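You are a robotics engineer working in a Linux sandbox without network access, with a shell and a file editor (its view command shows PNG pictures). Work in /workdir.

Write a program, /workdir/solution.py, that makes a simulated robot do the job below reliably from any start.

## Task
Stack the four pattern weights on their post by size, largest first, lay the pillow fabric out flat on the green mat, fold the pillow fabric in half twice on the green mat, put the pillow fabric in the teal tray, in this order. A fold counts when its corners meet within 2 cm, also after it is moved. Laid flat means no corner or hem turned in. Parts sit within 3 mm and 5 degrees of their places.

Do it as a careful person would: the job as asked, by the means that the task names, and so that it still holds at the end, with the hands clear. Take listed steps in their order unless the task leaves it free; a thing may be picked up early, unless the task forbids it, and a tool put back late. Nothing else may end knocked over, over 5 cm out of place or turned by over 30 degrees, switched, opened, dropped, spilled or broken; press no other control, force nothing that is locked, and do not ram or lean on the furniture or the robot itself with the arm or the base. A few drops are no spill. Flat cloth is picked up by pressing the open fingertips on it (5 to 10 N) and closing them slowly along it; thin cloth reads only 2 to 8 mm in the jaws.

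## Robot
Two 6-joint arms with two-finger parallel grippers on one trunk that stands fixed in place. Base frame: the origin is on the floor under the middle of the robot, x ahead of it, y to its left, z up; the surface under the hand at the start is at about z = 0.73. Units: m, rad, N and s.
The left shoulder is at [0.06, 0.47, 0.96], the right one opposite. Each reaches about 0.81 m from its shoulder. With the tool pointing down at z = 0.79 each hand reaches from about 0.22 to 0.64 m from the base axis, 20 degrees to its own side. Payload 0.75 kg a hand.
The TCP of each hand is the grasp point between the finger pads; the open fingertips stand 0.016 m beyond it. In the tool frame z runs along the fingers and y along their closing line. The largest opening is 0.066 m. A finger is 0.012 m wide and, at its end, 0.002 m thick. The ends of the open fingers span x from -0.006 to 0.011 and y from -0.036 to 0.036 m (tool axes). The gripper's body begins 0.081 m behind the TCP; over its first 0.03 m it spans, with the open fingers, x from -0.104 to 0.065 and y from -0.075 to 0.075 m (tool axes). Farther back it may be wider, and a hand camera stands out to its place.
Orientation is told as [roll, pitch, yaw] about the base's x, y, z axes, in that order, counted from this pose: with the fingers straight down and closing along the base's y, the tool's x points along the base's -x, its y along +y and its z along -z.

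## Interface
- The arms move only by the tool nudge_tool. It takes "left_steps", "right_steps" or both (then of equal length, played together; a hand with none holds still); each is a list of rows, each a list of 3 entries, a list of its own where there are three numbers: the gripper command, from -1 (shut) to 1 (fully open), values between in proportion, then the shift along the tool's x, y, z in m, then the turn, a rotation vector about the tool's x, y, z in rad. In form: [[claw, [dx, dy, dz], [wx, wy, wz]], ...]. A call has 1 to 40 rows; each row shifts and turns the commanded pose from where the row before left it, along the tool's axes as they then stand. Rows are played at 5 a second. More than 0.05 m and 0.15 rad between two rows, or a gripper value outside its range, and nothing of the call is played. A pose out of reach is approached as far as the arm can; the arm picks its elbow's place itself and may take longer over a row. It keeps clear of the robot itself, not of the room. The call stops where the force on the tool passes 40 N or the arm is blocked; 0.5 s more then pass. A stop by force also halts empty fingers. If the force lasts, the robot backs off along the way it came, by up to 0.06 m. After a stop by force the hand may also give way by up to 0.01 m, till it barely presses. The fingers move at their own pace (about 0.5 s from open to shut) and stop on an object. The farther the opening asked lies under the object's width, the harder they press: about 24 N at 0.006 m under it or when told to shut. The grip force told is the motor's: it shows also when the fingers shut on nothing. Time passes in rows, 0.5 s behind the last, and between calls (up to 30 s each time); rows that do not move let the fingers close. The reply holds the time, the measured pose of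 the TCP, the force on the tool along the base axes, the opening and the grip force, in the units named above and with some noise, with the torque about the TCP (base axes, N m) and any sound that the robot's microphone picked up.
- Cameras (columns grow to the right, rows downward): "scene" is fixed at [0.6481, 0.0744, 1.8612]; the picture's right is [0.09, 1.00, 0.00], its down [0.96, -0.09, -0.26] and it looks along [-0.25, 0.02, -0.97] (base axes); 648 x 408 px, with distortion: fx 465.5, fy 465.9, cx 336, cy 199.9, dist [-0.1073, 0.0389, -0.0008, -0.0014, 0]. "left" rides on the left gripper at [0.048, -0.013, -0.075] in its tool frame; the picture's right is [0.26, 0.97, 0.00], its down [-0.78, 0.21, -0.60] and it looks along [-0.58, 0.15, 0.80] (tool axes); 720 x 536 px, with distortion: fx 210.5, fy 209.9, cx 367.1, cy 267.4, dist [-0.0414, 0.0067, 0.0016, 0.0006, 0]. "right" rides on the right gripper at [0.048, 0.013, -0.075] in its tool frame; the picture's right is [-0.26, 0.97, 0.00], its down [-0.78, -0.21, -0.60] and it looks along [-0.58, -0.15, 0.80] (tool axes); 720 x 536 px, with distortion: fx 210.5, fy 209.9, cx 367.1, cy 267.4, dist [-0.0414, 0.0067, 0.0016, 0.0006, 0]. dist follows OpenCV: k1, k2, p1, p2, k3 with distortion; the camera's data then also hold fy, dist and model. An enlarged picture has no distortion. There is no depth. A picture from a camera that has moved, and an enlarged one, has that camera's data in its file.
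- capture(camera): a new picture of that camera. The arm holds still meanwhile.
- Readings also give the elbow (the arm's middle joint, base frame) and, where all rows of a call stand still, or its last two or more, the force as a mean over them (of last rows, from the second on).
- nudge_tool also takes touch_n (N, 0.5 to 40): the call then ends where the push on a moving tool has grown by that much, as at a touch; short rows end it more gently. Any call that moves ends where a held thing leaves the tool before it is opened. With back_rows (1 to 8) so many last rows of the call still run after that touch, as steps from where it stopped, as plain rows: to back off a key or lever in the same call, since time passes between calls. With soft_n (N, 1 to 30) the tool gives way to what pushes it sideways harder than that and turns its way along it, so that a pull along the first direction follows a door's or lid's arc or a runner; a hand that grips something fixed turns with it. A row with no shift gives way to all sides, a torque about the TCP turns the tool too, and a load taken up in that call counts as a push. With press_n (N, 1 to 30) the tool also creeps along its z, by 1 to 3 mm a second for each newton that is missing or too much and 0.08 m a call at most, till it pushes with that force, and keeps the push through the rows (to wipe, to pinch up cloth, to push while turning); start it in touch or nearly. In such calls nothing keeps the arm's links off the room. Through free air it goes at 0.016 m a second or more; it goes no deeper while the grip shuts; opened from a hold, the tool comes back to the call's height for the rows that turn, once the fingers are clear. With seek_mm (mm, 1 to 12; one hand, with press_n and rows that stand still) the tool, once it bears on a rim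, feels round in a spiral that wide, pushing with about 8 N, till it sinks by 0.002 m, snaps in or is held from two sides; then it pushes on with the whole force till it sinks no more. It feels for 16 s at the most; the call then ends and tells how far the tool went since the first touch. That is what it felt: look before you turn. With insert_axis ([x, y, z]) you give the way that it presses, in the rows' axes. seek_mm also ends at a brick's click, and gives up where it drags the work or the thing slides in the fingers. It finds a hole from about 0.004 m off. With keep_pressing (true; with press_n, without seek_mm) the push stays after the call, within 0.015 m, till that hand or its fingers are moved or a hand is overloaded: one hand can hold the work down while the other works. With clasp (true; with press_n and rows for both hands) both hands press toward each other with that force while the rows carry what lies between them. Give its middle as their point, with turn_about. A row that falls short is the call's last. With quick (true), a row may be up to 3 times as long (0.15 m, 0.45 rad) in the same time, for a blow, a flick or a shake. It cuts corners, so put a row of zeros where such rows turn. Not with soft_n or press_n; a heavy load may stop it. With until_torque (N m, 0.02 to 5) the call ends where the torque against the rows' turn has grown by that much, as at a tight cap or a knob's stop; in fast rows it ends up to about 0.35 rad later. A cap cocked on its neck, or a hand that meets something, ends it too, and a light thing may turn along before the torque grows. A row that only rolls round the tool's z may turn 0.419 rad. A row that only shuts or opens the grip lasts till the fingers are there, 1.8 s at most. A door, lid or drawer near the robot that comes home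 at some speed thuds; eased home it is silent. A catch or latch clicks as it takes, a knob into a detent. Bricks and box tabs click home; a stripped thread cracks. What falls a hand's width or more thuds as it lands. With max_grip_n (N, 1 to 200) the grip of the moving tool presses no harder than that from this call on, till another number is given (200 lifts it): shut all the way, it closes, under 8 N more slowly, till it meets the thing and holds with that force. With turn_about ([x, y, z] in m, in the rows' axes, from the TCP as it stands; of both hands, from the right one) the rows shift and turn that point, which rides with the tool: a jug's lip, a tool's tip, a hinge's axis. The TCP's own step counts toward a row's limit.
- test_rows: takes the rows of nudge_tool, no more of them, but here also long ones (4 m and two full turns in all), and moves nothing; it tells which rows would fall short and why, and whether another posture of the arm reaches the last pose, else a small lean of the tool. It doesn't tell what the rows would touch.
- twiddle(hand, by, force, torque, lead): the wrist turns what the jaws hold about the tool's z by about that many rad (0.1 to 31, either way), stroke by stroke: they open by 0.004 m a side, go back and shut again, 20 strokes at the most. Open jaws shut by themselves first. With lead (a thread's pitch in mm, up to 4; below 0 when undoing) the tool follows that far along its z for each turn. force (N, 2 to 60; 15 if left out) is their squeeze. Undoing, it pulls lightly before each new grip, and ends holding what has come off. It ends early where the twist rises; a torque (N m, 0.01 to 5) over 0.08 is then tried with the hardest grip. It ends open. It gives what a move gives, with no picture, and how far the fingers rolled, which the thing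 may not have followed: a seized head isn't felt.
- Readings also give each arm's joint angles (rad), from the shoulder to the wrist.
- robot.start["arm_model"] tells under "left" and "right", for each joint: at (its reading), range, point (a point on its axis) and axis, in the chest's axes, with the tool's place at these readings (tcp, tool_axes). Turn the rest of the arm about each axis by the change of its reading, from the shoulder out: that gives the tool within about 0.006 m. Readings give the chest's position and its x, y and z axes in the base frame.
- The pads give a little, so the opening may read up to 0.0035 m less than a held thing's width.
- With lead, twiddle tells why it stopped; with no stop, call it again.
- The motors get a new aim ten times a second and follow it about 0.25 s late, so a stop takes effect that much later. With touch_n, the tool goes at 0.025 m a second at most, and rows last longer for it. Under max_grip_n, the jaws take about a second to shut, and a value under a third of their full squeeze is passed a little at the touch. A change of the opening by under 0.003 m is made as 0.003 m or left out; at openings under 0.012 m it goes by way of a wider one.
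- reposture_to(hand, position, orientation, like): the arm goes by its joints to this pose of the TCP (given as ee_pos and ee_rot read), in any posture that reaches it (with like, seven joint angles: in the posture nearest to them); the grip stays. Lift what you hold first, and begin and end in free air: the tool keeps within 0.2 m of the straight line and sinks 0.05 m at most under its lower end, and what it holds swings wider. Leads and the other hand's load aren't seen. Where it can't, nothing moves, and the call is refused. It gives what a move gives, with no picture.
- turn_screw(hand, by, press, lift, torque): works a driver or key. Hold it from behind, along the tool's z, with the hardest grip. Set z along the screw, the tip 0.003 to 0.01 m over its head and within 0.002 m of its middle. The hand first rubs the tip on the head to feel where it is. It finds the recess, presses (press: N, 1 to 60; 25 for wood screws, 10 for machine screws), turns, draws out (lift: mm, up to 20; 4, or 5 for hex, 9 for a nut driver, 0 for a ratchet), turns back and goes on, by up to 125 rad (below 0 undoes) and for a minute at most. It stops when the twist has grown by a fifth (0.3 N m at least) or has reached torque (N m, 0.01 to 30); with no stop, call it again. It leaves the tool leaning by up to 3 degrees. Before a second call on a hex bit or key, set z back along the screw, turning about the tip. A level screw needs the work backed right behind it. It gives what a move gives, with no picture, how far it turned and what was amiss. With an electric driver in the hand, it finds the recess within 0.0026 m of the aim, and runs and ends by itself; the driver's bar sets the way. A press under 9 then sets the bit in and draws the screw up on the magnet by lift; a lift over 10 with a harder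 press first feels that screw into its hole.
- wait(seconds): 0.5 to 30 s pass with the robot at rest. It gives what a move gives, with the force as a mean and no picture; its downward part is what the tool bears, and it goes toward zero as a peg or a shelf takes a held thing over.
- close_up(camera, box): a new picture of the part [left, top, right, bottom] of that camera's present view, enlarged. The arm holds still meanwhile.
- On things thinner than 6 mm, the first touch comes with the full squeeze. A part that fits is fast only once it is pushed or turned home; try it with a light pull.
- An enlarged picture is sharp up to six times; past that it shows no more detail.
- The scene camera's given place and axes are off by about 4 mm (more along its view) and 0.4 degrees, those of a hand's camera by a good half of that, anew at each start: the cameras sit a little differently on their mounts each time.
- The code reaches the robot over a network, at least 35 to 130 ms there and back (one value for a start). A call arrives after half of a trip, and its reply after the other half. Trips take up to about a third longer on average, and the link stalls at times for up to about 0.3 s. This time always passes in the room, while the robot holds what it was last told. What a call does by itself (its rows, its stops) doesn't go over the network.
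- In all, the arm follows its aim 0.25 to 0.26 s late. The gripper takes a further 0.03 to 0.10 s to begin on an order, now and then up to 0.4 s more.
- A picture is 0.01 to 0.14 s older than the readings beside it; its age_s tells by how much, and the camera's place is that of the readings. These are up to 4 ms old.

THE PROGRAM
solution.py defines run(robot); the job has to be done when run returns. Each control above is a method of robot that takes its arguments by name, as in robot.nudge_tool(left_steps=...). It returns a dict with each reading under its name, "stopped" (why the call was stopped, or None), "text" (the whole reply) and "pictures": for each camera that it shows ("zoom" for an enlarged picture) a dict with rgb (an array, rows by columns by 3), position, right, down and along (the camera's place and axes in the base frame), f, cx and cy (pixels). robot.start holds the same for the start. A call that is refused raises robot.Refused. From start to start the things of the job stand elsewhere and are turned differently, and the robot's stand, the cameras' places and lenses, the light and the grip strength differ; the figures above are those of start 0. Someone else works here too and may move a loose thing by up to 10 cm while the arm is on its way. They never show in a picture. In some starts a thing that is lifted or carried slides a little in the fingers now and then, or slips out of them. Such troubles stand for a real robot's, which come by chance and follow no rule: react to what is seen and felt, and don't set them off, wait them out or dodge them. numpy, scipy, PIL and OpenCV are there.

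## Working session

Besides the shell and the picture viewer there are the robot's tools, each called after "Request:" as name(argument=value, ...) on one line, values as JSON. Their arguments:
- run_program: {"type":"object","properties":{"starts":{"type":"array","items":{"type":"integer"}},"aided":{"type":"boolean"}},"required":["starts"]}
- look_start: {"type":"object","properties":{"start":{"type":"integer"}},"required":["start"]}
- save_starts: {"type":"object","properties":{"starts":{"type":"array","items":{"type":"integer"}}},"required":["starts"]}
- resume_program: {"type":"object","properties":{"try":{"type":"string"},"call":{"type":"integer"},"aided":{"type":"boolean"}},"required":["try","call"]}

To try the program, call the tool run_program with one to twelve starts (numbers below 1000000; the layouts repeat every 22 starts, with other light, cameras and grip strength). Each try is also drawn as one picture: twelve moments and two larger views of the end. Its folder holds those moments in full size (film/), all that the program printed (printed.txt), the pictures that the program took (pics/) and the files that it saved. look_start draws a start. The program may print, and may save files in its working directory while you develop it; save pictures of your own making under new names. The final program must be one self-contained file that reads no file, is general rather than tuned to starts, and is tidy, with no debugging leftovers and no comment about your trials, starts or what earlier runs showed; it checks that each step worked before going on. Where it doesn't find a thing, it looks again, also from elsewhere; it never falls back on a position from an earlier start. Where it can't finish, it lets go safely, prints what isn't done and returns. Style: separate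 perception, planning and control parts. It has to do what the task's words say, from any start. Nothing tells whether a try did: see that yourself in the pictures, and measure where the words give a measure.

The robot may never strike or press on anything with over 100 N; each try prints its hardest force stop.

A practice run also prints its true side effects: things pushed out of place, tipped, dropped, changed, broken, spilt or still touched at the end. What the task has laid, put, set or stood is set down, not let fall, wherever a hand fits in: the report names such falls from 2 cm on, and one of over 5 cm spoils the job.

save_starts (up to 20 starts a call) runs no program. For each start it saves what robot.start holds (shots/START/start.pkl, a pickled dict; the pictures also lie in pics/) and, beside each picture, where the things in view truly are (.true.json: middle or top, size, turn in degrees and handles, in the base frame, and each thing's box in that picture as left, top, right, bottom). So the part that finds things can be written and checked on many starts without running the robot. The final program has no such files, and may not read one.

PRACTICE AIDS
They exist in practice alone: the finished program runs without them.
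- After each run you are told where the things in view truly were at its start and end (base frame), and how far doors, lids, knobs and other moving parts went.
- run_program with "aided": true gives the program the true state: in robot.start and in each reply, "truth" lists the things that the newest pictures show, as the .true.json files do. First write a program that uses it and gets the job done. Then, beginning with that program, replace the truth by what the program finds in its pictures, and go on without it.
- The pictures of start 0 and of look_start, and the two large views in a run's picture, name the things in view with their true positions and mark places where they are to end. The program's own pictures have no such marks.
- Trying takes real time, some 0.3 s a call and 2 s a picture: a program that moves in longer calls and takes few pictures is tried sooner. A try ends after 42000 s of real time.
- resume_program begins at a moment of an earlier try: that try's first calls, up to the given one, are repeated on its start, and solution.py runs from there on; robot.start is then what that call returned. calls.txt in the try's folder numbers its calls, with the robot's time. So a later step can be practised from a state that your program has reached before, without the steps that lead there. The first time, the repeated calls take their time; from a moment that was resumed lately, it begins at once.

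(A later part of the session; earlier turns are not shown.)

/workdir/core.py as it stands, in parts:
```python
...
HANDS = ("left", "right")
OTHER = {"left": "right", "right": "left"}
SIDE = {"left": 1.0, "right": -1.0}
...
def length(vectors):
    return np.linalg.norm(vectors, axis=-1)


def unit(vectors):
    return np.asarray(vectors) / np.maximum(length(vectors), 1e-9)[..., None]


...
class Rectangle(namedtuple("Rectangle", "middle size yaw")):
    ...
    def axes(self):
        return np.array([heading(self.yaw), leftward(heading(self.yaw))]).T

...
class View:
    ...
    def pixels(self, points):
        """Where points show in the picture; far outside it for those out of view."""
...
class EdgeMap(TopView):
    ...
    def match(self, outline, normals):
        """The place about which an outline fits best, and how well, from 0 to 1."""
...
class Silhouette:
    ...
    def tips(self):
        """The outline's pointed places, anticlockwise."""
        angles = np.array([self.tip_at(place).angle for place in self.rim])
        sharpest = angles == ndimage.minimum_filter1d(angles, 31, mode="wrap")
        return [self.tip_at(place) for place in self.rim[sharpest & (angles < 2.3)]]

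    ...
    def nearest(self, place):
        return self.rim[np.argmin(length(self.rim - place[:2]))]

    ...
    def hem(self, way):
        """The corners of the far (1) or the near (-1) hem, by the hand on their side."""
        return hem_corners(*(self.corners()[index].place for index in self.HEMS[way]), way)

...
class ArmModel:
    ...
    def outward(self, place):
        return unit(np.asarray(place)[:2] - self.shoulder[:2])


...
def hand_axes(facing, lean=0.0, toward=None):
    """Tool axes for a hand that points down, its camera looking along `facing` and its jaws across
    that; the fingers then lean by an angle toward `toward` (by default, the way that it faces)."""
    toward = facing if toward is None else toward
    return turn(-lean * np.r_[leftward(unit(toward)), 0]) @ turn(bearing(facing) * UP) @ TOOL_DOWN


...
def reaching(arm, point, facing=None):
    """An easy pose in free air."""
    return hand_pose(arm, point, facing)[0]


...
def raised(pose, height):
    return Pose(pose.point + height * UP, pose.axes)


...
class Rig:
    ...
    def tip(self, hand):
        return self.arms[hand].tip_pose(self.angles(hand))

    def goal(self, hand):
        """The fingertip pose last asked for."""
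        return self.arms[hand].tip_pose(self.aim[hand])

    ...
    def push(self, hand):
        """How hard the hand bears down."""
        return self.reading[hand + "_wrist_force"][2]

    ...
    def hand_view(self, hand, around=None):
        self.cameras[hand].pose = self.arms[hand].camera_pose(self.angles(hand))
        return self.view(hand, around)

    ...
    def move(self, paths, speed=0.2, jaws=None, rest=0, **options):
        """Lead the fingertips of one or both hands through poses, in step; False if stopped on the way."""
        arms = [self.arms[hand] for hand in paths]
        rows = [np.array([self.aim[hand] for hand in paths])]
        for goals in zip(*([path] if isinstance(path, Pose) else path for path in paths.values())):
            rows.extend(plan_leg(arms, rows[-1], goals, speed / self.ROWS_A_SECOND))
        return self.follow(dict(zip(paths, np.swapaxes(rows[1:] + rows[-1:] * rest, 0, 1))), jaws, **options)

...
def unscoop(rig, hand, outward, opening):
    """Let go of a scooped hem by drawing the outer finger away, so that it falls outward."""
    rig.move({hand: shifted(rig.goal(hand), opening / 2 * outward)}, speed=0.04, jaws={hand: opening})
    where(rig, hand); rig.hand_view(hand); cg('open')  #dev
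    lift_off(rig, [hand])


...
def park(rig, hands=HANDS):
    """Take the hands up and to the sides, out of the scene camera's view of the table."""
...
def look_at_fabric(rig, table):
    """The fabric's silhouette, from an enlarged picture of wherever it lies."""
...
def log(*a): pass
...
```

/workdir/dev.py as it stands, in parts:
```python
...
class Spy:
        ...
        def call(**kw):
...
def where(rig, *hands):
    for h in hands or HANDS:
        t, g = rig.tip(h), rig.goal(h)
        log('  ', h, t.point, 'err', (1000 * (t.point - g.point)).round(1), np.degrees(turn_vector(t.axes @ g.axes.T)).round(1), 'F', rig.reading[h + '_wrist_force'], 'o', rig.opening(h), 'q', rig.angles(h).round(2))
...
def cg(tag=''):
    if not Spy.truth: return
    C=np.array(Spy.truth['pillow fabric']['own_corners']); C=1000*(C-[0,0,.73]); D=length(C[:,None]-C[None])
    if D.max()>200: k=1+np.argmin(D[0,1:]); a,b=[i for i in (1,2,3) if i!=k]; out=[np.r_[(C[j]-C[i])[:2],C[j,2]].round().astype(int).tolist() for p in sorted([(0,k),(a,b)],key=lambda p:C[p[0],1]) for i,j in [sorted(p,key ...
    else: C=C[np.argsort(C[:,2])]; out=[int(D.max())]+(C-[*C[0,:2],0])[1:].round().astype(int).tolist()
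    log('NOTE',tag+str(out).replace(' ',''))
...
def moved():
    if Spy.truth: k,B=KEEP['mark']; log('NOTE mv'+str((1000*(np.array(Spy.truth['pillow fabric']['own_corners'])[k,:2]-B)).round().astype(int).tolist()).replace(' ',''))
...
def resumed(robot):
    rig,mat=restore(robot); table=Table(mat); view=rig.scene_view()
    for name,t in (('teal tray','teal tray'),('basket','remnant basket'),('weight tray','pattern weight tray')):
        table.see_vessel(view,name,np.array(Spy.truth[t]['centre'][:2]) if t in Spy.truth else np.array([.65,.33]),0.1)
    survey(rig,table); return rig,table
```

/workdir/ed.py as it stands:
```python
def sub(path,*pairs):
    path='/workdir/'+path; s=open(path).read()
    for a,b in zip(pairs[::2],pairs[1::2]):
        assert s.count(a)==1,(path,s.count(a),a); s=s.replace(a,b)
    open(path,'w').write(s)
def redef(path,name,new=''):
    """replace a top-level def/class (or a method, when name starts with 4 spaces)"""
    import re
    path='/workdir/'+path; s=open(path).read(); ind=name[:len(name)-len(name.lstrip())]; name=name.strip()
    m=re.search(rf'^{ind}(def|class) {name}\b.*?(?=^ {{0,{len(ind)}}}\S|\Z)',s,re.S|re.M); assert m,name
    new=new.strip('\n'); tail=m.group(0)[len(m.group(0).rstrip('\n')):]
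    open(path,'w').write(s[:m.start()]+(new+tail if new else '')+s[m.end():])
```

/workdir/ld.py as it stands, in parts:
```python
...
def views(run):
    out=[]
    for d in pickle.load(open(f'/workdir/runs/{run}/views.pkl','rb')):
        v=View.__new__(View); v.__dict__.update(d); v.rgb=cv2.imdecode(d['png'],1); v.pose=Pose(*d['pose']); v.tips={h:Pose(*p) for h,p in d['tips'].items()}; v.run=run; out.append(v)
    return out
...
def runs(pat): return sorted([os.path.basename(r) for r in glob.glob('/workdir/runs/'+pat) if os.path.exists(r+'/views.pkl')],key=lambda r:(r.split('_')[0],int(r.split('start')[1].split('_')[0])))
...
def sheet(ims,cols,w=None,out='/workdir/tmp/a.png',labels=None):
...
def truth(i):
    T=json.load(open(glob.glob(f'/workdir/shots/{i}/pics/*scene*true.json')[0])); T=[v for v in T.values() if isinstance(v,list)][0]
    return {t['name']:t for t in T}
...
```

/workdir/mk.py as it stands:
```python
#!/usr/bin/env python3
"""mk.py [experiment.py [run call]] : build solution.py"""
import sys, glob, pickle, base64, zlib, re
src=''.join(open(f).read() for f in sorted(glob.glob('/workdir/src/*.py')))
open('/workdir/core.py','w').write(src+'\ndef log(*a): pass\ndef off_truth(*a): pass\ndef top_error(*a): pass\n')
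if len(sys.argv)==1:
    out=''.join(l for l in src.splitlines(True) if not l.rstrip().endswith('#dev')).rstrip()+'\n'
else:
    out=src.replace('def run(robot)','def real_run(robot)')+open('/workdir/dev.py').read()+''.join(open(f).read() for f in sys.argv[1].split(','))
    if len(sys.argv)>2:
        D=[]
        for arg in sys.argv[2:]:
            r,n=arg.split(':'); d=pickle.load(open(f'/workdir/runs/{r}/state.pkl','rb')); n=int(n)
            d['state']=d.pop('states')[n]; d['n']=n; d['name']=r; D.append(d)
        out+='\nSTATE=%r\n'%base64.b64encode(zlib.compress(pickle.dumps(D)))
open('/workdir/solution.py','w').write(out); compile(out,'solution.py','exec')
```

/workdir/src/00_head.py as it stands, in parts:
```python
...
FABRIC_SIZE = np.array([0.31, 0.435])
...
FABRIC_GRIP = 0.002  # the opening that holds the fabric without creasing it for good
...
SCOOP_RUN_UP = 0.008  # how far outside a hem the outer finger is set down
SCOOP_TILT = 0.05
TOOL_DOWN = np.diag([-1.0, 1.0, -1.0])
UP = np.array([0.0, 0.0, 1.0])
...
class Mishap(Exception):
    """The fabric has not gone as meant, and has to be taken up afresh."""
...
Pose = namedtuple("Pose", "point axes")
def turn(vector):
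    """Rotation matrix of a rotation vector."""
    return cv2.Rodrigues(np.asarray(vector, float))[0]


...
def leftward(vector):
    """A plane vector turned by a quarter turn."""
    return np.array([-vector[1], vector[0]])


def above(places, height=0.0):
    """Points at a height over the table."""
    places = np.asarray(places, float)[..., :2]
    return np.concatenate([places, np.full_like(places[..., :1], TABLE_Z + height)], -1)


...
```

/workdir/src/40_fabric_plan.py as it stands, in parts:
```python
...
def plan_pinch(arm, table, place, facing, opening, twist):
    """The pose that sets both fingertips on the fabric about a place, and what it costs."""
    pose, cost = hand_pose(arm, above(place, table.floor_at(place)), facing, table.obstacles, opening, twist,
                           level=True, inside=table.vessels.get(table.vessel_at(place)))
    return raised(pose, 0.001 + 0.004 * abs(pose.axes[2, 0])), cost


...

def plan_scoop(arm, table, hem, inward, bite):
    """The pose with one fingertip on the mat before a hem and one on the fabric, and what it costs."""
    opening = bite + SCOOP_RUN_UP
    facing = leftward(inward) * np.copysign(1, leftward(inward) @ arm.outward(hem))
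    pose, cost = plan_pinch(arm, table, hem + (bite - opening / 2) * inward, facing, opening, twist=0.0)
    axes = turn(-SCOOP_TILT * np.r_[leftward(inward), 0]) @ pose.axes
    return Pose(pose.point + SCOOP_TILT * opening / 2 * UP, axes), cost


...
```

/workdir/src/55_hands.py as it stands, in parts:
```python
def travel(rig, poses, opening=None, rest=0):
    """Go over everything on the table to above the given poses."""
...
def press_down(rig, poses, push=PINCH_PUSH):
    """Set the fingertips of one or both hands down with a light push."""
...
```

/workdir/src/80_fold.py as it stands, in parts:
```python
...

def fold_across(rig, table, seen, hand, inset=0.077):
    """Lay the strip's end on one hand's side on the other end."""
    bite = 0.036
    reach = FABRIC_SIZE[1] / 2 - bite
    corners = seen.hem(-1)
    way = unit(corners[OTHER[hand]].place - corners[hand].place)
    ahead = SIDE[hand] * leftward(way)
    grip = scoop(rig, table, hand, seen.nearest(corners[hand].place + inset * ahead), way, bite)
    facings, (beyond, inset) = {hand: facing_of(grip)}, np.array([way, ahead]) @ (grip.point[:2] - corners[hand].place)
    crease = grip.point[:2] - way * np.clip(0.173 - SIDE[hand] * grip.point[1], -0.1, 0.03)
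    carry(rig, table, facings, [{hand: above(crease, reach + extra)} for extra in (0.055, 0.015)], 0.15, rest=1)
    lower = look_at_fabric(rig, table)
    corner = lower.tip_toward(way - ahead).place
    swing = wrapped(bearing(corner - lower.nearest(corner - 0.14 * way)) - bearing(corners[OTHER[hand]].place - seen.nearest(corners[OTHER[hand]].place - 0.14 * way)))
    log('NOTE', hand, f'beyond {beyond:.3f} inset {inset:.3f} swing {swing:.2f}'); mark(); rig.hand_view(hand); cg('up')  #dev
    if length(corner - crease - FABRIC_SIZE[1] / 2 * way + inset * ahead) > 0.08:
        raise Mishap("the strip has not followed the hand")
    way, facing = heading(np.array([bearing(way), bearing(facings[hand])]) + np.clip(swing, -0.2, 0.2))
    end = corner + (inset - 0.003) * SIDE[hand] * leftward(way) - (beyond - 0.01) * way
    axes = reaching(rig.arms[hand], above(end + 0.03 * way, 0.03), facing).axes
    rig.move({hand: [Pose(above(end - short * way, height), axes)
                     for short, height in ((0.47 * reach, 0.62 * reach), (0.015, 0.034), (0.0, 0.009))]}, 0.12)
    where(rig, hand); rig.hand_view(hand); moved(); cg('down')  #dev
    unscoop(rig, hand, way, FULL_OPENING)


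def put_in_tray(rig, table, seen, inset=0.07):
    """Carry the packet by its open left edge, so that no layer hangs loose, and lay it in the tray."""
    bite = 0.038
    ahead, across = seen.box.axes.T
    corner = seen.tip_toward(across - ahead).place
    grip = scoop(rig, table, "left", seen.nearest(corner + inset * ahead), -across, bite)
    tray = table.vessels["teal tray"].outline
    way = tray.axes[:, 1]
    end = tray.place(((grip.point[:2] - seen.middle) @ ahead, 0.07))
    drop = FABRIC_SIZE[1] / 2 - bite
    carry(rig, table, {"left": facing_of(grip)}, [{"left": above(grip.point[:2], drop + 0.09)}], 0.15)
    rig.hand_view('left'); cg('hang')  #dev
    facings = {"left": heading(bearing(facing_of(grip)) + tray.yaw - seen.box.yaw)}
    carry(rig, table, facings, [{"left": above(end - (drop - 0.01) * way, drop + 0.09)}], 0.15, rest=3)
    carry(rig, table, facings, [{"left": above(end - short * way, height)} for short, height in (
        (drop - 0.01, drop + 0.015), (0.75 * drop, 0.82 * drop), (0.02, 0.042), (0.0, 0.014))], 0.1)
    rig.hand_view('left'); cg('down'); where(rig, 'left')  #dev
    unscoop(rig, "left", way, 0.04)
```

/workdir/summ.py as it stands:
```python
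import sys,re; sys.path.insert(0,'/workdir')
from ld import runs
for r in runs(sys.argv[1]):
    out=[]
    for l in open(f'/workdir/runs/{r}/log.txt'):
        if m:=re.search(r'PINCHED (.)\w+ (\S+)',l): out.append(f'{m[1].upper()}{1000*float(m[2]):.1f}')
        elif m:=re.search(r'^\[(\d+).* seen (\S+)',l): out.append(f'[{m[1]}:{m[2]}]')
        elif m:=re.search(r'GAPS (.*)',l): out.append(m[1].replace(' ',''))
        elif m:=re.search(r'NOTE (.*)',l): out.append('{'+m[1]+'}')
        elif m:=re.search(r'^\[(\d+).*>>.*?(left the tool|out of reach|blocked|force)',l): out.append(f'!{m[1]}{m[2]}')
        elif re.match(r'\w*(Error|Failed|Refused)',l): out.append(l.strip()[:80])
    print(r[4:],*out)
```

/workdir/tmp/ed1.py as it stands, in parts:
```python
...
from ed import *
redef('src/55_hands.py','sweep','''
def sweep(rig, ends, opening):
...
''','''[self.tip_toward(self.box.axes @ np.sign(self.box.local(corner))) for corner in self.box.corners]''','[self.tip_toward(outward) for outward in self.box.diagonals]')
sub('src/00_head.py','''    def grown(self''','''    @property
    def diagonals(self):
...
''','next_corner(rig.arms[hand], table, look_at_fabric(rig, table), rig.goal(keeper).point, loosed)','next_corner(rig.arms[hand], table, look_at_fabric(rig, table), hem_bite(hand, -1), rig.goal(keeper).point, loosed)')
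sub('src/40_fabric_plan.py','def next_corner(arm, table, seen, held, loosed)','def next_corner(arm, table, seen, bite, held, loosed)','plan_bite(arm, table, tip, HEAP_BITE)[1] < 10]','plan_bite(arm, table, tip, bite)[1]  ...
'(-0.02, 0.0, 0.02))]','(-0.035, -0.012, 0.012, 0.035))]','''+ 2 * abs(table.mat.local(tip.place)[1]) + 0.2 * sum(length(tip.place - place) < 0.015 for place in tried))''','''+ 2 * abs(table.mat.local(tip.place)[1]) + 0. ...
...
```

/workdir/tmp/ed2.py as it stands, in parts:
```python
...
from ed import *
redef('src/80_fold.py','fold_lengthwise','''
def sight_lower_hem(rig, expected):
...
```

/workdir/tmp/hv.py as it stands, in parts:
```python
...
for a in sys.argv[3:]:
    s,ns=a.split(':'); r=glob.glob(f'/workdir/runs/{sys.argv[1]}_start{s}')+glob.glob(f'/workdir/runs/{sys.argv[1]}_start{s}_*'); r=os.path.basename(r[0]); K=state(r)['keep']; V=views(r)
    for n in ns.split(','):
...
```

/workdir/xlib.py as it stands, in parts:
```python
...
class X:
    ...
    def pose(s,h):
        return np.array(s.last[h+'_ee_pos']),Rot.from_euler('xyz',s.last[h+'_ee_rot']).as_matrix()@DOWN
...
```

View /workdir/tmp/a.png

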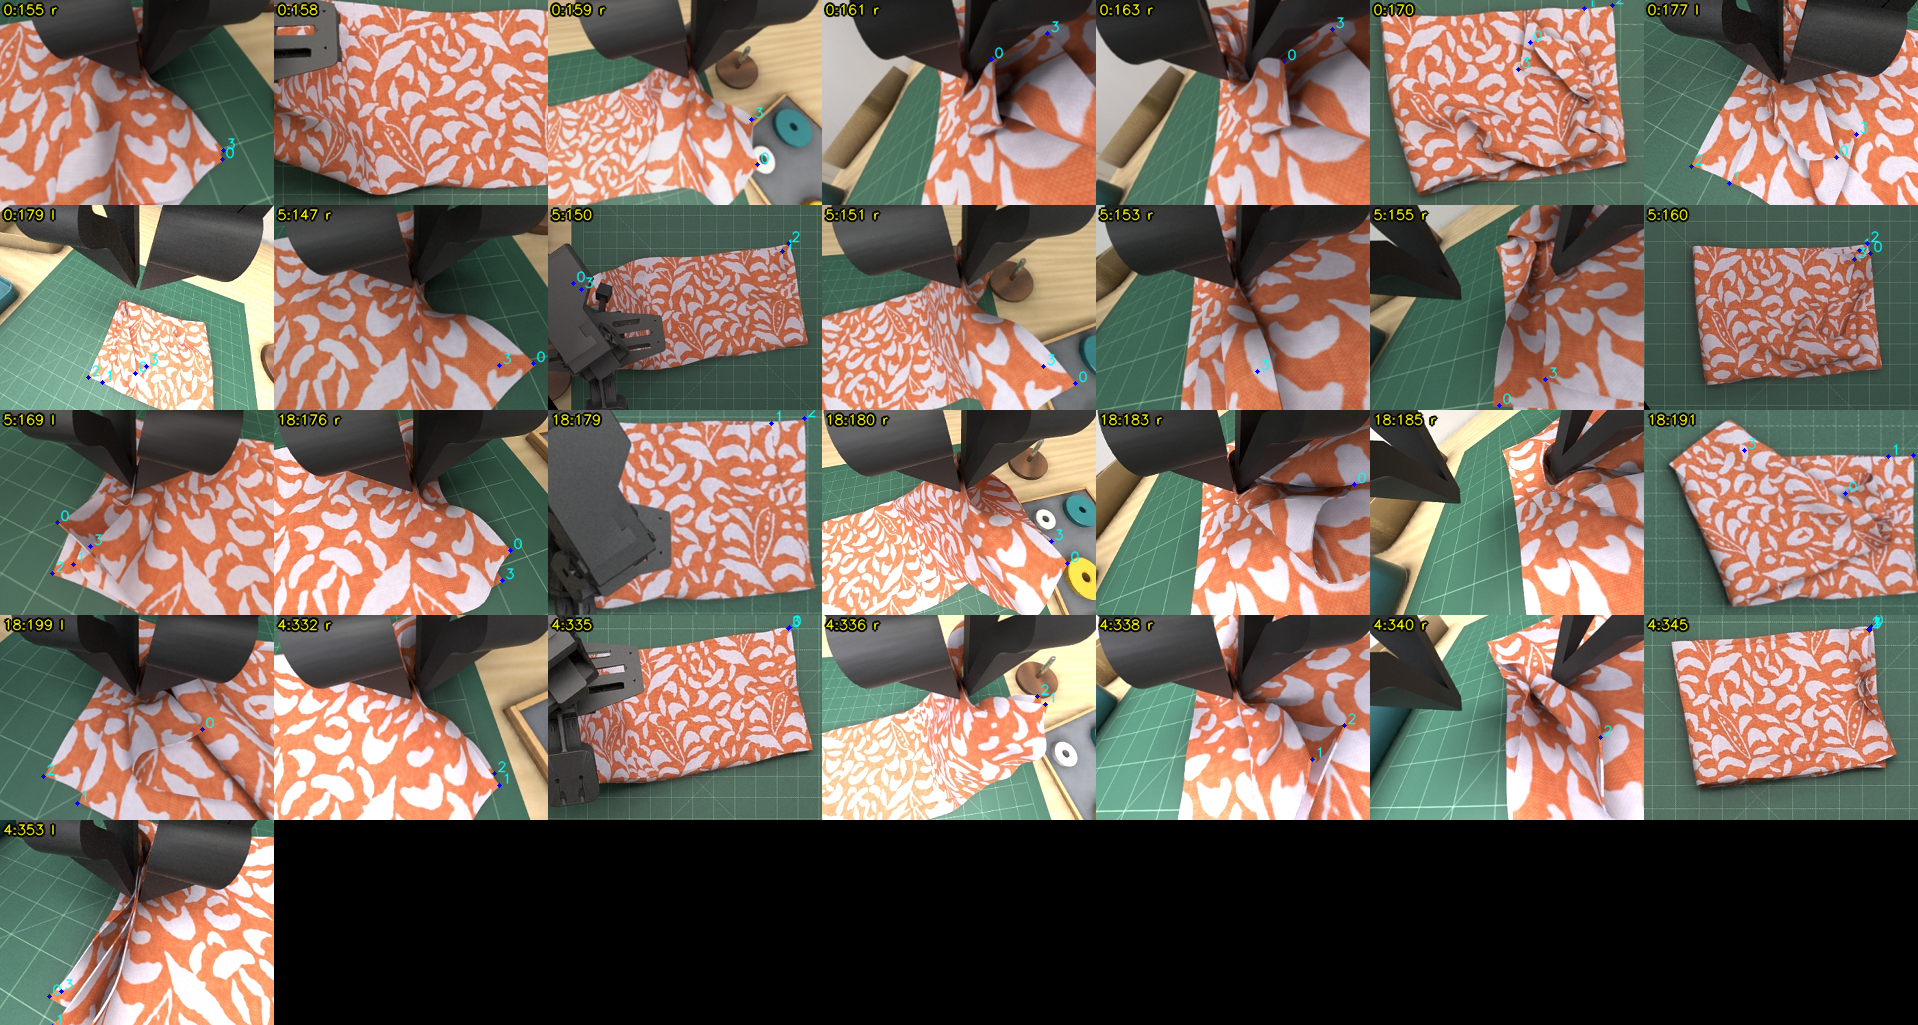

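```bash
cd /workdir && cat > tmp/ed3.py <<'E'
import sys; sys.path.insert(0,'/workdir')
from ed import *
redef('src/40_fabric_plan.py','plan_scoop','''
def plan_scoop(arm, table, hem, inward, layers):
    """The poses through which a hand goes while its jaws shut on a hem, and what they cost: the inner
    fingertip stays on the layers and the outer one comes up to it along the mat."""
    opening = SCOOP_BITE + SCOOP_RUN_UP
    facing = leftward(inward) * np.copysign(1, leftward(inward) @ arm.outward(hem))
    level, cost = plan_pinch(arm, table, hem + (SCOOP_BITE - opening / 2) * inward, facing, opening, twist=0.0)
    widths = np.linspace(opening, FABRIC_GRIP, 10)
    tilts = np.minimum((layers + 1) * LAYER / widths, 0.25)
    return [Pose(level.point + np.r_[(opening - width) * inward, tilt * width] / 2,
                 turn(-tilt * np.r_[leftward(inward), 0]) @ level.axes) for width, tilt in zip(widths, tilts)], cost
''')
sub('src/00_head.py','SCOOP_TILT = 0.05\n','SCOOP_BITE = 0.038\nLAYER = 0.001\n')
redef('src/55_hands.py','scoop','''
def scoop(rig, table, hand, hem, inward, layers):
    """Take all layers at a hem; tells the pose of the grip."""
    (first, *path), cost = plan_scoop(rig.arms[hand], table, hem, inward, layers)
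    if cost > 10:
        raise Mishap("a hem is out of reach")
    travel(rig, {hand: first}, SCOOP_BITE + SCOOP_RUN_UP)
    press_down(rig, {hand: first})
    rig.hand_view(hand)  #dev
    bearing_down = rig.goal(hand).point - first.point
    rig.move({hand: [Pose(pose.point + bearing_down, pose.axes) for pose in path]}, jaws={hand: FABRIC_GRIP})
    grip = Pose(rig.tip(hand).point, first.axes)
    where(rig, hand); log('scoop cost', cost)  #dev
    rig.move({hand: raised(grip, 0.03)})
    log('PINCHED', hand, rig.opening(hand)); rig.hand_view(hand); cg('sc')  #dev
    return grip
''')
sub('src/80_fold.py','''    bite = 0.036
    reach = FABRIC_SIZE[1] / 2 - bite''','''    reach = FABRIC_SIZE[1] / 2 - SCOOP_BITE''','way, bite)','way, 2)','''    bite = 0.038
''','','-across, bite)','-across, 4)','/ 2 - bite\n','/ 2 - SCOOP_BITE\n','inset=0.077):','inset=0.04, tilt=0.0):','inset=0.07):','inset=0.045):',
'''    axes = reaching(rig.arms[hand], above(end + 0.03 * way, 0.03), facing).axes
''','''    axes = reaching(rig.arms[hand], above(end + 0.03 * way, 0.03), facing).axes
    if tilt:
        rig.move({hand: [Pose(above(end - short * reach * way, height * reach), hand_axes(facing, tilt, -way)) for short, height in ((0.9, 1.05), (0.6, 0.9))]}, 0.12)
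        rig.hand_view(hand); cg('tilt')  #dev
''','((0.47 * reach, 0.62 * reach), (0.015, 0.034), (0.0, 0.009))','((0.4 * reach, 0.75 * reach), (0.015, 0.06), (0.0, 0.011))')
E
python3 tmp/ed3.py; cat > e25.py <<'E'
def main(robot):
    rig,table=resumed(robot); seen=look_at_fabric(rig,table); cg('F1'); log('NOTE',V)
    fold_across(rig,table,seen,'right',V[0],V[1]); park(rig); seen=look_at_fabric(rig,table); moved(); cg('F2')
    put_in_tray(rig,table,seen,V[2]); park(rig); look_at_fabric(rig,table); cg('END')
E
cat > v.sh <<'E'
#!/bin/bash
# v.sh experiment 'variant' run:call...
e=$1; echo "V=$2" > tmp/v.py; shift; shift; ./mk.py $e,tmp/v.py "$@"
E
chmod +x v.sh; ./v.sh e25.py '(0.035,0,0.035)' 028_start8:145
```

```text
(no output)
```

Request:
resume_program(try="028_start8", call=145, aided=true)

```text
start 8: the program ran to its end; ended at 201 s after 18 calls; force stops 0; side effects: pillow fabric is still touched; picture: runs/032_start8/film.png
truly, at the start (base frame, m): weight post middle [0.56, -0.364, 0.772], turned -36.0 degrees; large pattern weight middle [0.422, -0.431, 0.744], turned -90.0 degrees; medium pattern weight middle [0.329, -0.364, 0.744], turned -90.0 degrees; small pattern weight middle [0.329, -0.442, 0.744], turned -90.0 degrees; tiny pattern weight middle [0.407, -0.353, 0.744], turned -172.0 degrees; pillow fabric middle [0.647, 0.311, 0.753], its own corners [[0.718, 0.412, 0.745], [0.546, 0.39, 0.739], [0.56, 0.217, 0.739], [0.761, 0.244, 0.747]], 28% lying open; green mat top [0.475, -0.025, 0.73], turned 90.0 degrees; fabric tray top [0.398, 0.363, 0.734], turned -87.0 degrees; pattern weight tray middle [0.375, -0.401, 0.736], turned -90.0 degrees
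truly, at the end (base frame, m): weight post middle [0.56, -0.364, 0.772], turned -36.0 degrees; large pattern weight middle [0.422, -0.431, 0.744], turned -90.0 degrees; medium pattern weight middle [0.329, -0.364, 0.744], turned -90.0 degrees; small pattern weight middle [0.329, -0.442, 0.744], turned -90.0 degrees; tiny pattern weight middle [0.407, -0.353, 0.744], turned -172.0 degrees; pillow fabric middle [0.435, -0.049, 0.758], its own corners [[0.388, -0.174, 0.939], [0.39, 0.149, 0.732], [0.38, 0.164, 0.731], [0.342, -0.263, 0.731]], 46% lying open; green mat top [0.475, -0.025, 0.73], turned 90.0 degrees; fabric tray top [0.398, 0.363, 0.734], turned -87.0 degrees; pattern weight tray middle [0.375, -0.401, 0.736], turned -90.0 degrees; teal tray middle [0.398, 0.363, 0.75], turned -87.0 degrees
Traceback (most recent call last):
  File "solution.py", line 1892, in run
    try: main(spy)
         ~~~~^^^^^
  File "solution.py", line 1944, in main
    fold_across(rig,table,seen,'right',V[0],V[1]); park(rig); seen=look_at_fabric(rig,table); moved(); cg('F2')
    ~~~~~~~~~~~^^^^^^^^^^^^^^^^^^^^^^^^^^^^^^^^^^
  File "solution.py", line 1799, in fold_across
    raise Mishap("the strip has not followed the hand")
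<run_path>.Mishap: the strip has not followed the hand
```

```bash
cd /workdir && ./v.sh e25.py '(0.05,0.8,0.05)' 028_start8:145
```

```text
(no output)
```

Request:
resume_program(try="028_start8", call=145, aided=true)

```text
start 8: the program ran to its end; ended at 202 s after 18 calls; force stops 0; side effects: pillow fabric is still touched; picture: runs/033_start8/film.png
truly, at the start (base frame, m): weight post middle [0.56, -0.364, 0.772], turned -36.0 degrees; large pattern weight middle [0.422, -0.431, 0.744], turned -90.0 degrees; medium pattern weight middle [0.329, -0.364, 0.744], turned -90.0 degrees; small pattern weight middle [0.329, -0.442, 0.744], turned -90.0 degrees; tiny pattern weight middle [0.407, -0.353, 0.744], turned -172.0 degrees; pillow fabric middle [0.647, 0.311, 0.753], its own corners [[0.718, 0.412, 0.745], [0.546, 0.39, 0.739], [0.56, 0.217, 0.739], [0.761, 0.244, 0.747]], 28% lying open; green mat top [0.475, -0.025, 0.73], turned 90.0 degrees; fabric tray top [0.398, 0.363, 0.734], turned -87.0 degrees; pattern weight tray middle [0.375, -0.401, 0.736], turned -90.0 degrees
truly, at the end (base frame, m): weight post middle [0.56, -0.364, 0.772], turned -36.0 degrees; large pattern weight middle [0.422, -0.431, 0.744], turned -90.0 degrees; medium pattern weight middle [0.329, -0.364, 0.744], turned -90.0 degrees; small pattern weight middle [0.329, -0.442, 0.744], turned -90.0 degrees; tiny pattern weight middle [0.407, -0.353, 0.744], turned -172.0 degrees; pillow fabric middle [0.452, -0.072, 0.771], its own corners [[0.4, -0.164, 0.949], [0.387, 0.106, 0.732], [0.38, 0.126, 0.731], [0.435, -0.292, 0.752]], 39% lying open; green mat top [0.475, -0.025, 0.73], turned 90.0 degrees; fabric tray top [0.398,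 0.363, 0.734], turned -87.0 degrees; pattern weight tray middle [0.375, -0.401, 0.736], turned -90.0 degrees; teal tray middle [0.398, 0.363, 0.75], turned -87.0 degrees
Traceback (most recent call last):
  File "solution.py", line 1892, in run
    try: main(spy)
         ~~~~^^^^^
  File "solution.py", line 1944, in main
    fold_across(rig,table,seen,'right',V[0],V[1]); park(rig); seen=look_at_fabric(rig,table); moved(); cg('F2')
    ~~~~~~~~~~~^^^^^^^^^^^^^^^^^^^^^^^^^^^^^^^^^^
  File "solution.py", line 1799, in fold_across
    raise Mishap("the strip has not followed the hand")
<run_path>.Mishap: the strip has not followed the hand
```

```bash
cd /workdir; python3 summ.py '03[23]*'; python3 - <<'E'
s=open('/workdir/tmp/hv.py').read()
s=s.replace("s,ns=a.split(':'); r=","*rr,s,ns=a.split(':'); sys.argv[1]=(rr or [sys.argv[1]])[0]; r=")
open('/workdir/tmp/hv.py','w').write(s)
E
R=0.15 python3 tmp/hv.py 032 8 8:151-260 033:8:151-260
```

```text
start8 [149:0.07] {F1[[-8,2,3],[12,-13,2]]} {(0.035, 0, 0.035)} !155left the tool R1.8 {sc[[-7,23,46],[12,-13,2]]} [162:0.0667] {right beyond 0.037 inset 0.040 swing -0.14} {up[[46,89,209],[10,-15,2]]}
start8 [149:0.07] {F1[[-8,2,3],[12,-13,2]]} {(0.05, 0.8, 0.05)} !155left the tool R2.5 {sc[[15,32,65],[12,-12,2]]} [162:0.0579] {right beyond 0.039 inset 0.054 swing -0.05} {up[[-35,128,219],[7,-20,2]]}
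```

View /workdir/tmp/a.png

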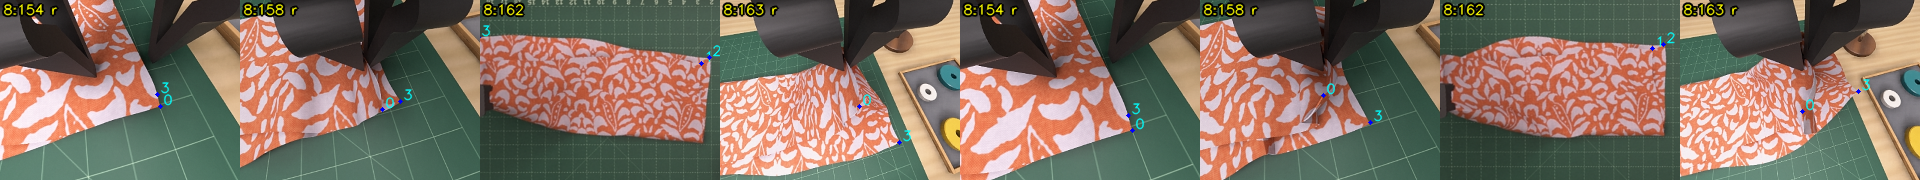

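```bash
cd /workdir && grep -hE "^\[(15[0-8]) " runs/03[23]_start8/log.txt | cut -c1-260; python3 - <<'E'
import sys; sys.path.insert(0,'/workdir')
from ld import *
ims=[]
for r,ns in (('032_start8',(154,158)),('033_start8',(158,)),('030_start8',(168,205)),('031_start4',(353,))):
    for v in views(r):
        if v.n in ns:
            t=v.tips[v.hand]; print(r,v.n,t.point,t.axes[:,1],t.axes[:,0]); q=v.pixels(t.point).ravel().astype(int); ims.append(v.rgb[q[1]-70:q[1]+70,q[0]-90:q[0]+90][::-1,::-1])
sheet(ims,3,560)
E
```

```text
[152 192s 11r]    right [ 0.4289 -0.2226  0.7319] err [-0.4 -1.8 -1. ] [-0.2  0.3 -0.3] F [-4.5, -5.3, 5.6] o 0.0481 q [0.56 0.65 1.73 0.09 0.76 0.47]
[153 193s 14r]    right [ 0.4294 -0.2231  0.7316] err [ 0.1 -2.2 -0.1] [-0.3  0.5 -0.6] F [-9.5, -6.2, 9.6] o 0.0455 q [0.55 0.65 1.73 0.09 0.77 0.47]
[155 196s 25r]    >> nudge_tool ['stopped in row 9 (right hand): the held thing left the tool; the commanded pose is now the measured one']
[155 196s 25r] STOP stopped in row 9 (right hand): the held thing left the tool; the commanded pose is now the measured one
[156 196s 27r]    right [ 0.4329 -0.1987  0.7321] err [4.3 0.2 1.7] [ 0.2 -0.6 -0.1] F [-0.7, -0.8, 1.2] o 0.0018 q [0.52 0.65 1.76 0.38 0.66 0.2 ]
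[156 196s 27r] scoop cost 3.0814879110195774e-31
[157 198s 31r] PINCHED right 0.0018
[158 198s 32r] NOTE sc[[-7,23,46],[12,-13,2]]
[152 192s 10r]    right [ 0.4426 -0.2207  0.732 ] err [-0.3 -1.7 -1.4] [-0.1  0.2 -0.1] F [-4.2, -4.4, 4.1] o 0.0478 q [0.54 0.67 1.67 0.09 0.79 0.45]
[153 193s 14r]    right [ 0.4432 -0.2209  0.7317] err [ 0.4 -1.9 -0.1] [-0.2  0.4 -0.6] F [-10.0, -6.2, 10.0] o 0.0455 q [0.54 0.68 1.67 0.09 0.79 0.46]
[155 196s 26r]    >> nudge_tool ['stopped in row 9 (right hand): the held thing left the tool; the commanded pose is now the measured one']
[155 196s 26r] STOP stopped in row 9 (right hand): the held thing left the tool; the commanded pose is now the measured one
[156 197s 31r]    right [ 0.4467 -0.1968  0.732 ] err [4.5 0.2 1.5] [ 0.  -0.5 -0.4] F [0.3, -1.0, 4.1] o 0.0025 q [0.51 0.67 1.7  0.36 0.69 0.21]
[156 197s 31r] scoop cost 3.0814879110195774e-31
[157 198s 36r] PINCHED right 0.0025
[158 198s 37r] NOTE sc[[15,32,65],[12,-12,2]]
032_start8 154 [ 0.4294 -0.2231  0.7316] [-0.0221  0.998   0.0595] [-0.9997 -0.0227  0.0086]
032_start8 158 [ 0.4293 -0.1988  0.7586] [-0.0311  0.9974  0.0648] [-0.9995 -0.0317  0.0083]
033_start8 158 [ 0.4426 -0.1961  0.7584] [-0.0349  0.9973  0.0644] [-0.9994 -0.0354  0.0061]
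030_start8 168 [0.45   0.17   0.7498] [-0.0467  0.9981 -0.0403] [-0.9989 -0.0465  0.0072]
030_start8 205 [0.3415 0.1912 0.7543] [ 0.0762  0.9961 -0.0442] [-0.9166  0.0525 -0.3964]
031_start4 353 [0.4195 0.0639 0.7449] [-0.1059  0.9938 -0.0334] [-0.9943 -0.1056  0.0116]
```

View /workdir/tmp/a.png

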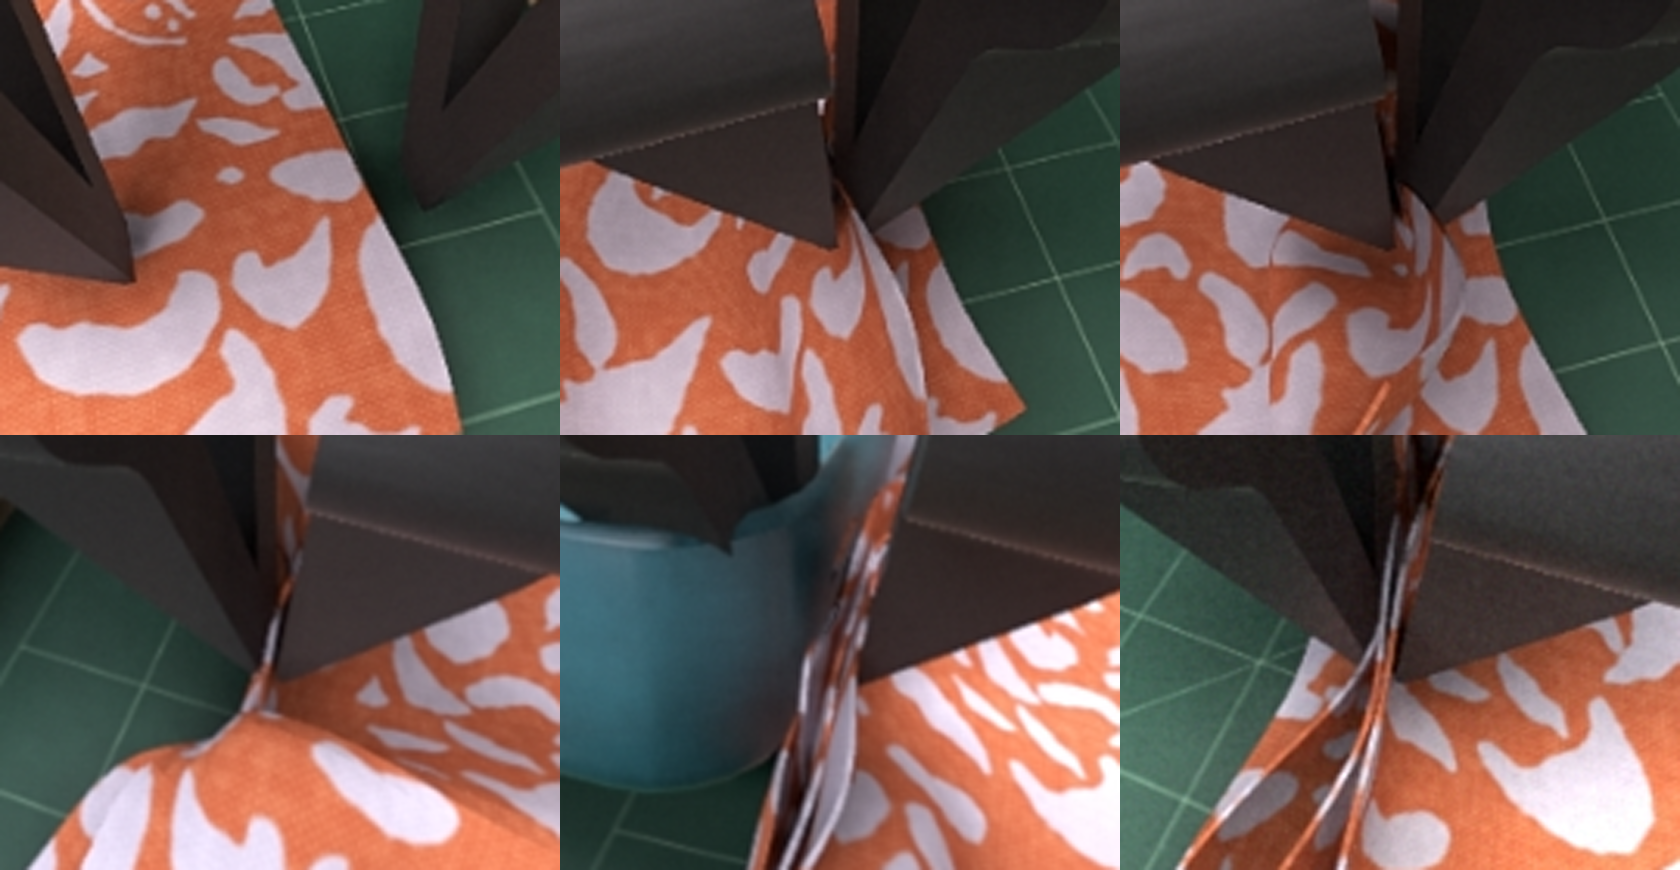

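```bash
cd /workdir && cat > e26.py <<'E'
def try_scoop(rig,table,hand,hem,inward,push,lift,top,moving,opening=0.046):
    arm=rig.arms[hand]; facing = leftward(inward) * np.copysign(1, leftward(inward) @ arm.outward(hem))
    level, cost = plan_pinch(arm, table, hem + (opening / 2-0.008) * inward, facing, opening, twist=0.0)
    widths = np.linspace(opening, FABRIC_GRIP, 10); tilts = np.minimum(lift / widths, top)
    first,*path=[Pose(level.point + np.r_[moving*(opening - width) * inward, tilt * width] / 2, turn(-tilt * np.r_[leftward(inward), 0]) @ level.axes) for width, tilt in zip(widths, tilts)]
    travel(rig,{hand:first},opening); press_down(rig,{hand:first},push)
    if rig.push(hand)<push-2: rig.move({hand:raised(rig.goal(hand),(rig.push(hand)-push)/3000)})
    f0=rig.push(hand); z0=rig.tip(hand).point[2]; d=rig.goal(hand).point-first.point
    rig.move({hand:[Pose(p.point+d,p.axes) for p in path]},jaws={hand:FABRIC_GRIP}); f1=rig.push(hand); grip=Pose(rig.tip(hand).point,level.axes)
    rig.move({hand:raised(grip,0.03)}); rig.hand_view(hand)
    C=np.array(Spy.truth['pillow fabric']['own_corners']); k=np.argsort(length(C[:,:2]-hem))[:2]
    log('NOTE',hand[0],push,lift,top,moving,f'F {f0} {f1} z {1000*(z0-.73):.1f} {1000*(grip.point[2]-.73):.1f} o {1000*rig.opening(hand):.1f}',(1000*(C[sorted(k),2]-.73)).round())
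    rig.move({hand:raised(grip,0.006)}); unscoop(rig,hand,-inward,0.055)
def main(robot):
    rig,table=resumed(robot)
    for v in V:
        seen=look_at_fabric(rig,table); cg(); C=seen.hem(-1)
        for hand in HANDS:
            way = unit(C[OTHER[hand]].place - C[hand].place); ahead = SIDE[hand] * leftward(way)
            try_scoop(rig,table,hand,seen.nearest(C[hand].place+0.04*ahead),way,*v)
        park(rig)
E
./v.sh e26.py '[(18,.003,.25,1),(18,.003,.065,1),(18,.002,.045,0),(18,.005,.11,1)]' 028_start8:145
```

```text
(no output)
```

Request:
resume_program(try="028_start8", call=145, aided=true)

```text
start 8: the program ran to its end; ended at 309 s after 114 calls; force stops 3, the hardest at 52 N; side effects: none; picture: runs/034_start8/film.png
truly, at the start (base frame, m): weight post middle [0.56, -0.364, 0.772], turned -36.0 degrees; large pattern weight middle [0.422, -0.431, 0.744], turned -90.0 degrees; medium pattern weight middle [0.329, -0.364, 0.744], turned -90.0 degrees; small pattern weight middle [0.329, -0.442, 0.744], turned -90.0 degrees; tiny pattern weight middle [0.407, -0.353, 0.744], turned -172.0 degrees; pillow fabric middle [0.647, 0.311, 0.753], its own corners [[0.718, 0.412, 0.745], [0.546, 0.39, 0.739], [0.56, 0.217, 0.739], [0.761, 0.244, 0.747]], 28% lying open; green mat top [0.475, -0.025, 0.73], turned 90.0 degrees; fabric tray top [0.398, 0.363, 0.734], turned -87.0 degrees; pattern weight tray middle [0.375, -0.401, 0.736], turned -90.0 degrees
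truly, at the end (base frame, m): weight post middle [0.56, -0.364, 0.772], turned -36.0 degrees; large pattern weight middle [0.422, -0.431, 0.744], turned -90.0 degrees; medium pattern weight middle [0.329, -0.364, 0.744], turned -90.0 degrees; small pattern weight middle [0.329, -0.442, 0.744], turned -90.0 degrees; tiny pattern weight middle [0.407, -0.353, 0.744], turned -172.0 degrees; pillow fabric middle [0.439, -0.016, 0.733], its own corners [[0.369, -0.227, 0.731], [0.375, 0.196, 0.736], [0.358, 0.196, 0.731], [0.372, -0.235, 0.731]], 51% lying open; green mat top [0.475, -0.025, 0.73], turned 90.0 degrees; fabric tray top [0.398, 0.389, 0.734], turned -87.0 degrees; pattern weight tray middle [0.375, -0.401, 0.736], turned -90.0 degrees; teal tray middle [0.398, 0.389, 0.75], turned -87.0 degrees
```

```bash
cd /workdir; python3 summ.py '034*'; cat > tmp/jaw.py <<'E'
import sys,re; sys.path.insert(0,'/workdir')
from ld import *
# jaw.py cols run_start:pattern ...  close-ups of the jaws at the hand views whose log lines match
ims=[];lab=[]; cols=int(sys.argv[1]); Z=float(os.environ.get('Z',1))
for a in sys.argv[2:]:
  rr,pat=a.split(':',1)
  for r in runs(rr):
    ns=[int(m[1]) for l in open(f'/workdir/runs/{r}/log.txt') if re.search(pat,l) and (m:=re.match(r'\[(\d+)',l))]
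    for v in views(r):
        if v.n in ns and v.hand:
            t=v.tips[v.hand]; q=v.pixels(t.point).ravel().astype(int); a,b=int(80*Z),int(110*Z); ims.append(v.rgb[max(q[1]-a-20,0):q[1]+a-20,max(q[0]-b,0):q[0]+b][::-1,::-1]); lab.append(f'{r[:3]}/{r[9:]}:{v.n}')
sheet(ims,cols,1600//cols,labels=lab)
E
python3 tmp/jaw.py 4 '034*:NOTE [lr] '
```

```text
start8 [149:0.07] {[[-8,2,3],[12,-13,2]]} !155force {l 18 0.003 0.25 1 F 15.6 3.5 z 1.3 0.8 o 2.1 [40. 40.]} {open[[-7,2,3],[14,-1,7]]} !168force {r 18 0.003 0.25 1 F 16.1 6.0 z 1.6 1.3 o 2.1 [48. 41.]} {open[[-1,2,3],[14,-3,6]]} [179:0.0701] {[[-1,1,3],[14,-3,6]]} {l 18 0.003 0.065 1 F 18.0 11.8 z 1.2 1.5 o 2.3 [56. 56.]} {open[[-2,2,4],[14,-4,9]]} !196left the tool {r 18 0.003 0.065 1 F 16.4 9.1 z 1.7 1.8 o 1.8 [44.  2.]} {open[[0,8,5],[14,-3,9]]} [207:0.0692] {[[0,8,3],[14,-3,9]]} {l 18 0.002 0.045 0 F 17.2 11.5 z 0.7 1.6 o 2.1 [57. 51.]} {open[[-4,6,4],[15,-3,14]]} {r 18 0.002 0.045 0 F 17.0 13.3 z 1.0 1.7 o 2.3 [46. 46.]} {open[[-2,15,5],[16,-3,8]]} [233:0.0696] {[[-3,9,5],[16,-3,8]]} !239force {l 18 0.005 0.11 1 F 20.8 4.9 z 2.8 1.3 o 2.3 [46. 46.]} {open[[-3,9,5],[17,0,7]]} {r 18 0.005 0.11 1 F 16.8 9.1 z 2.5 1.8 o 2.8 [55. 22.]} {open[[-3,9,6],[17,0,6]]}
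```

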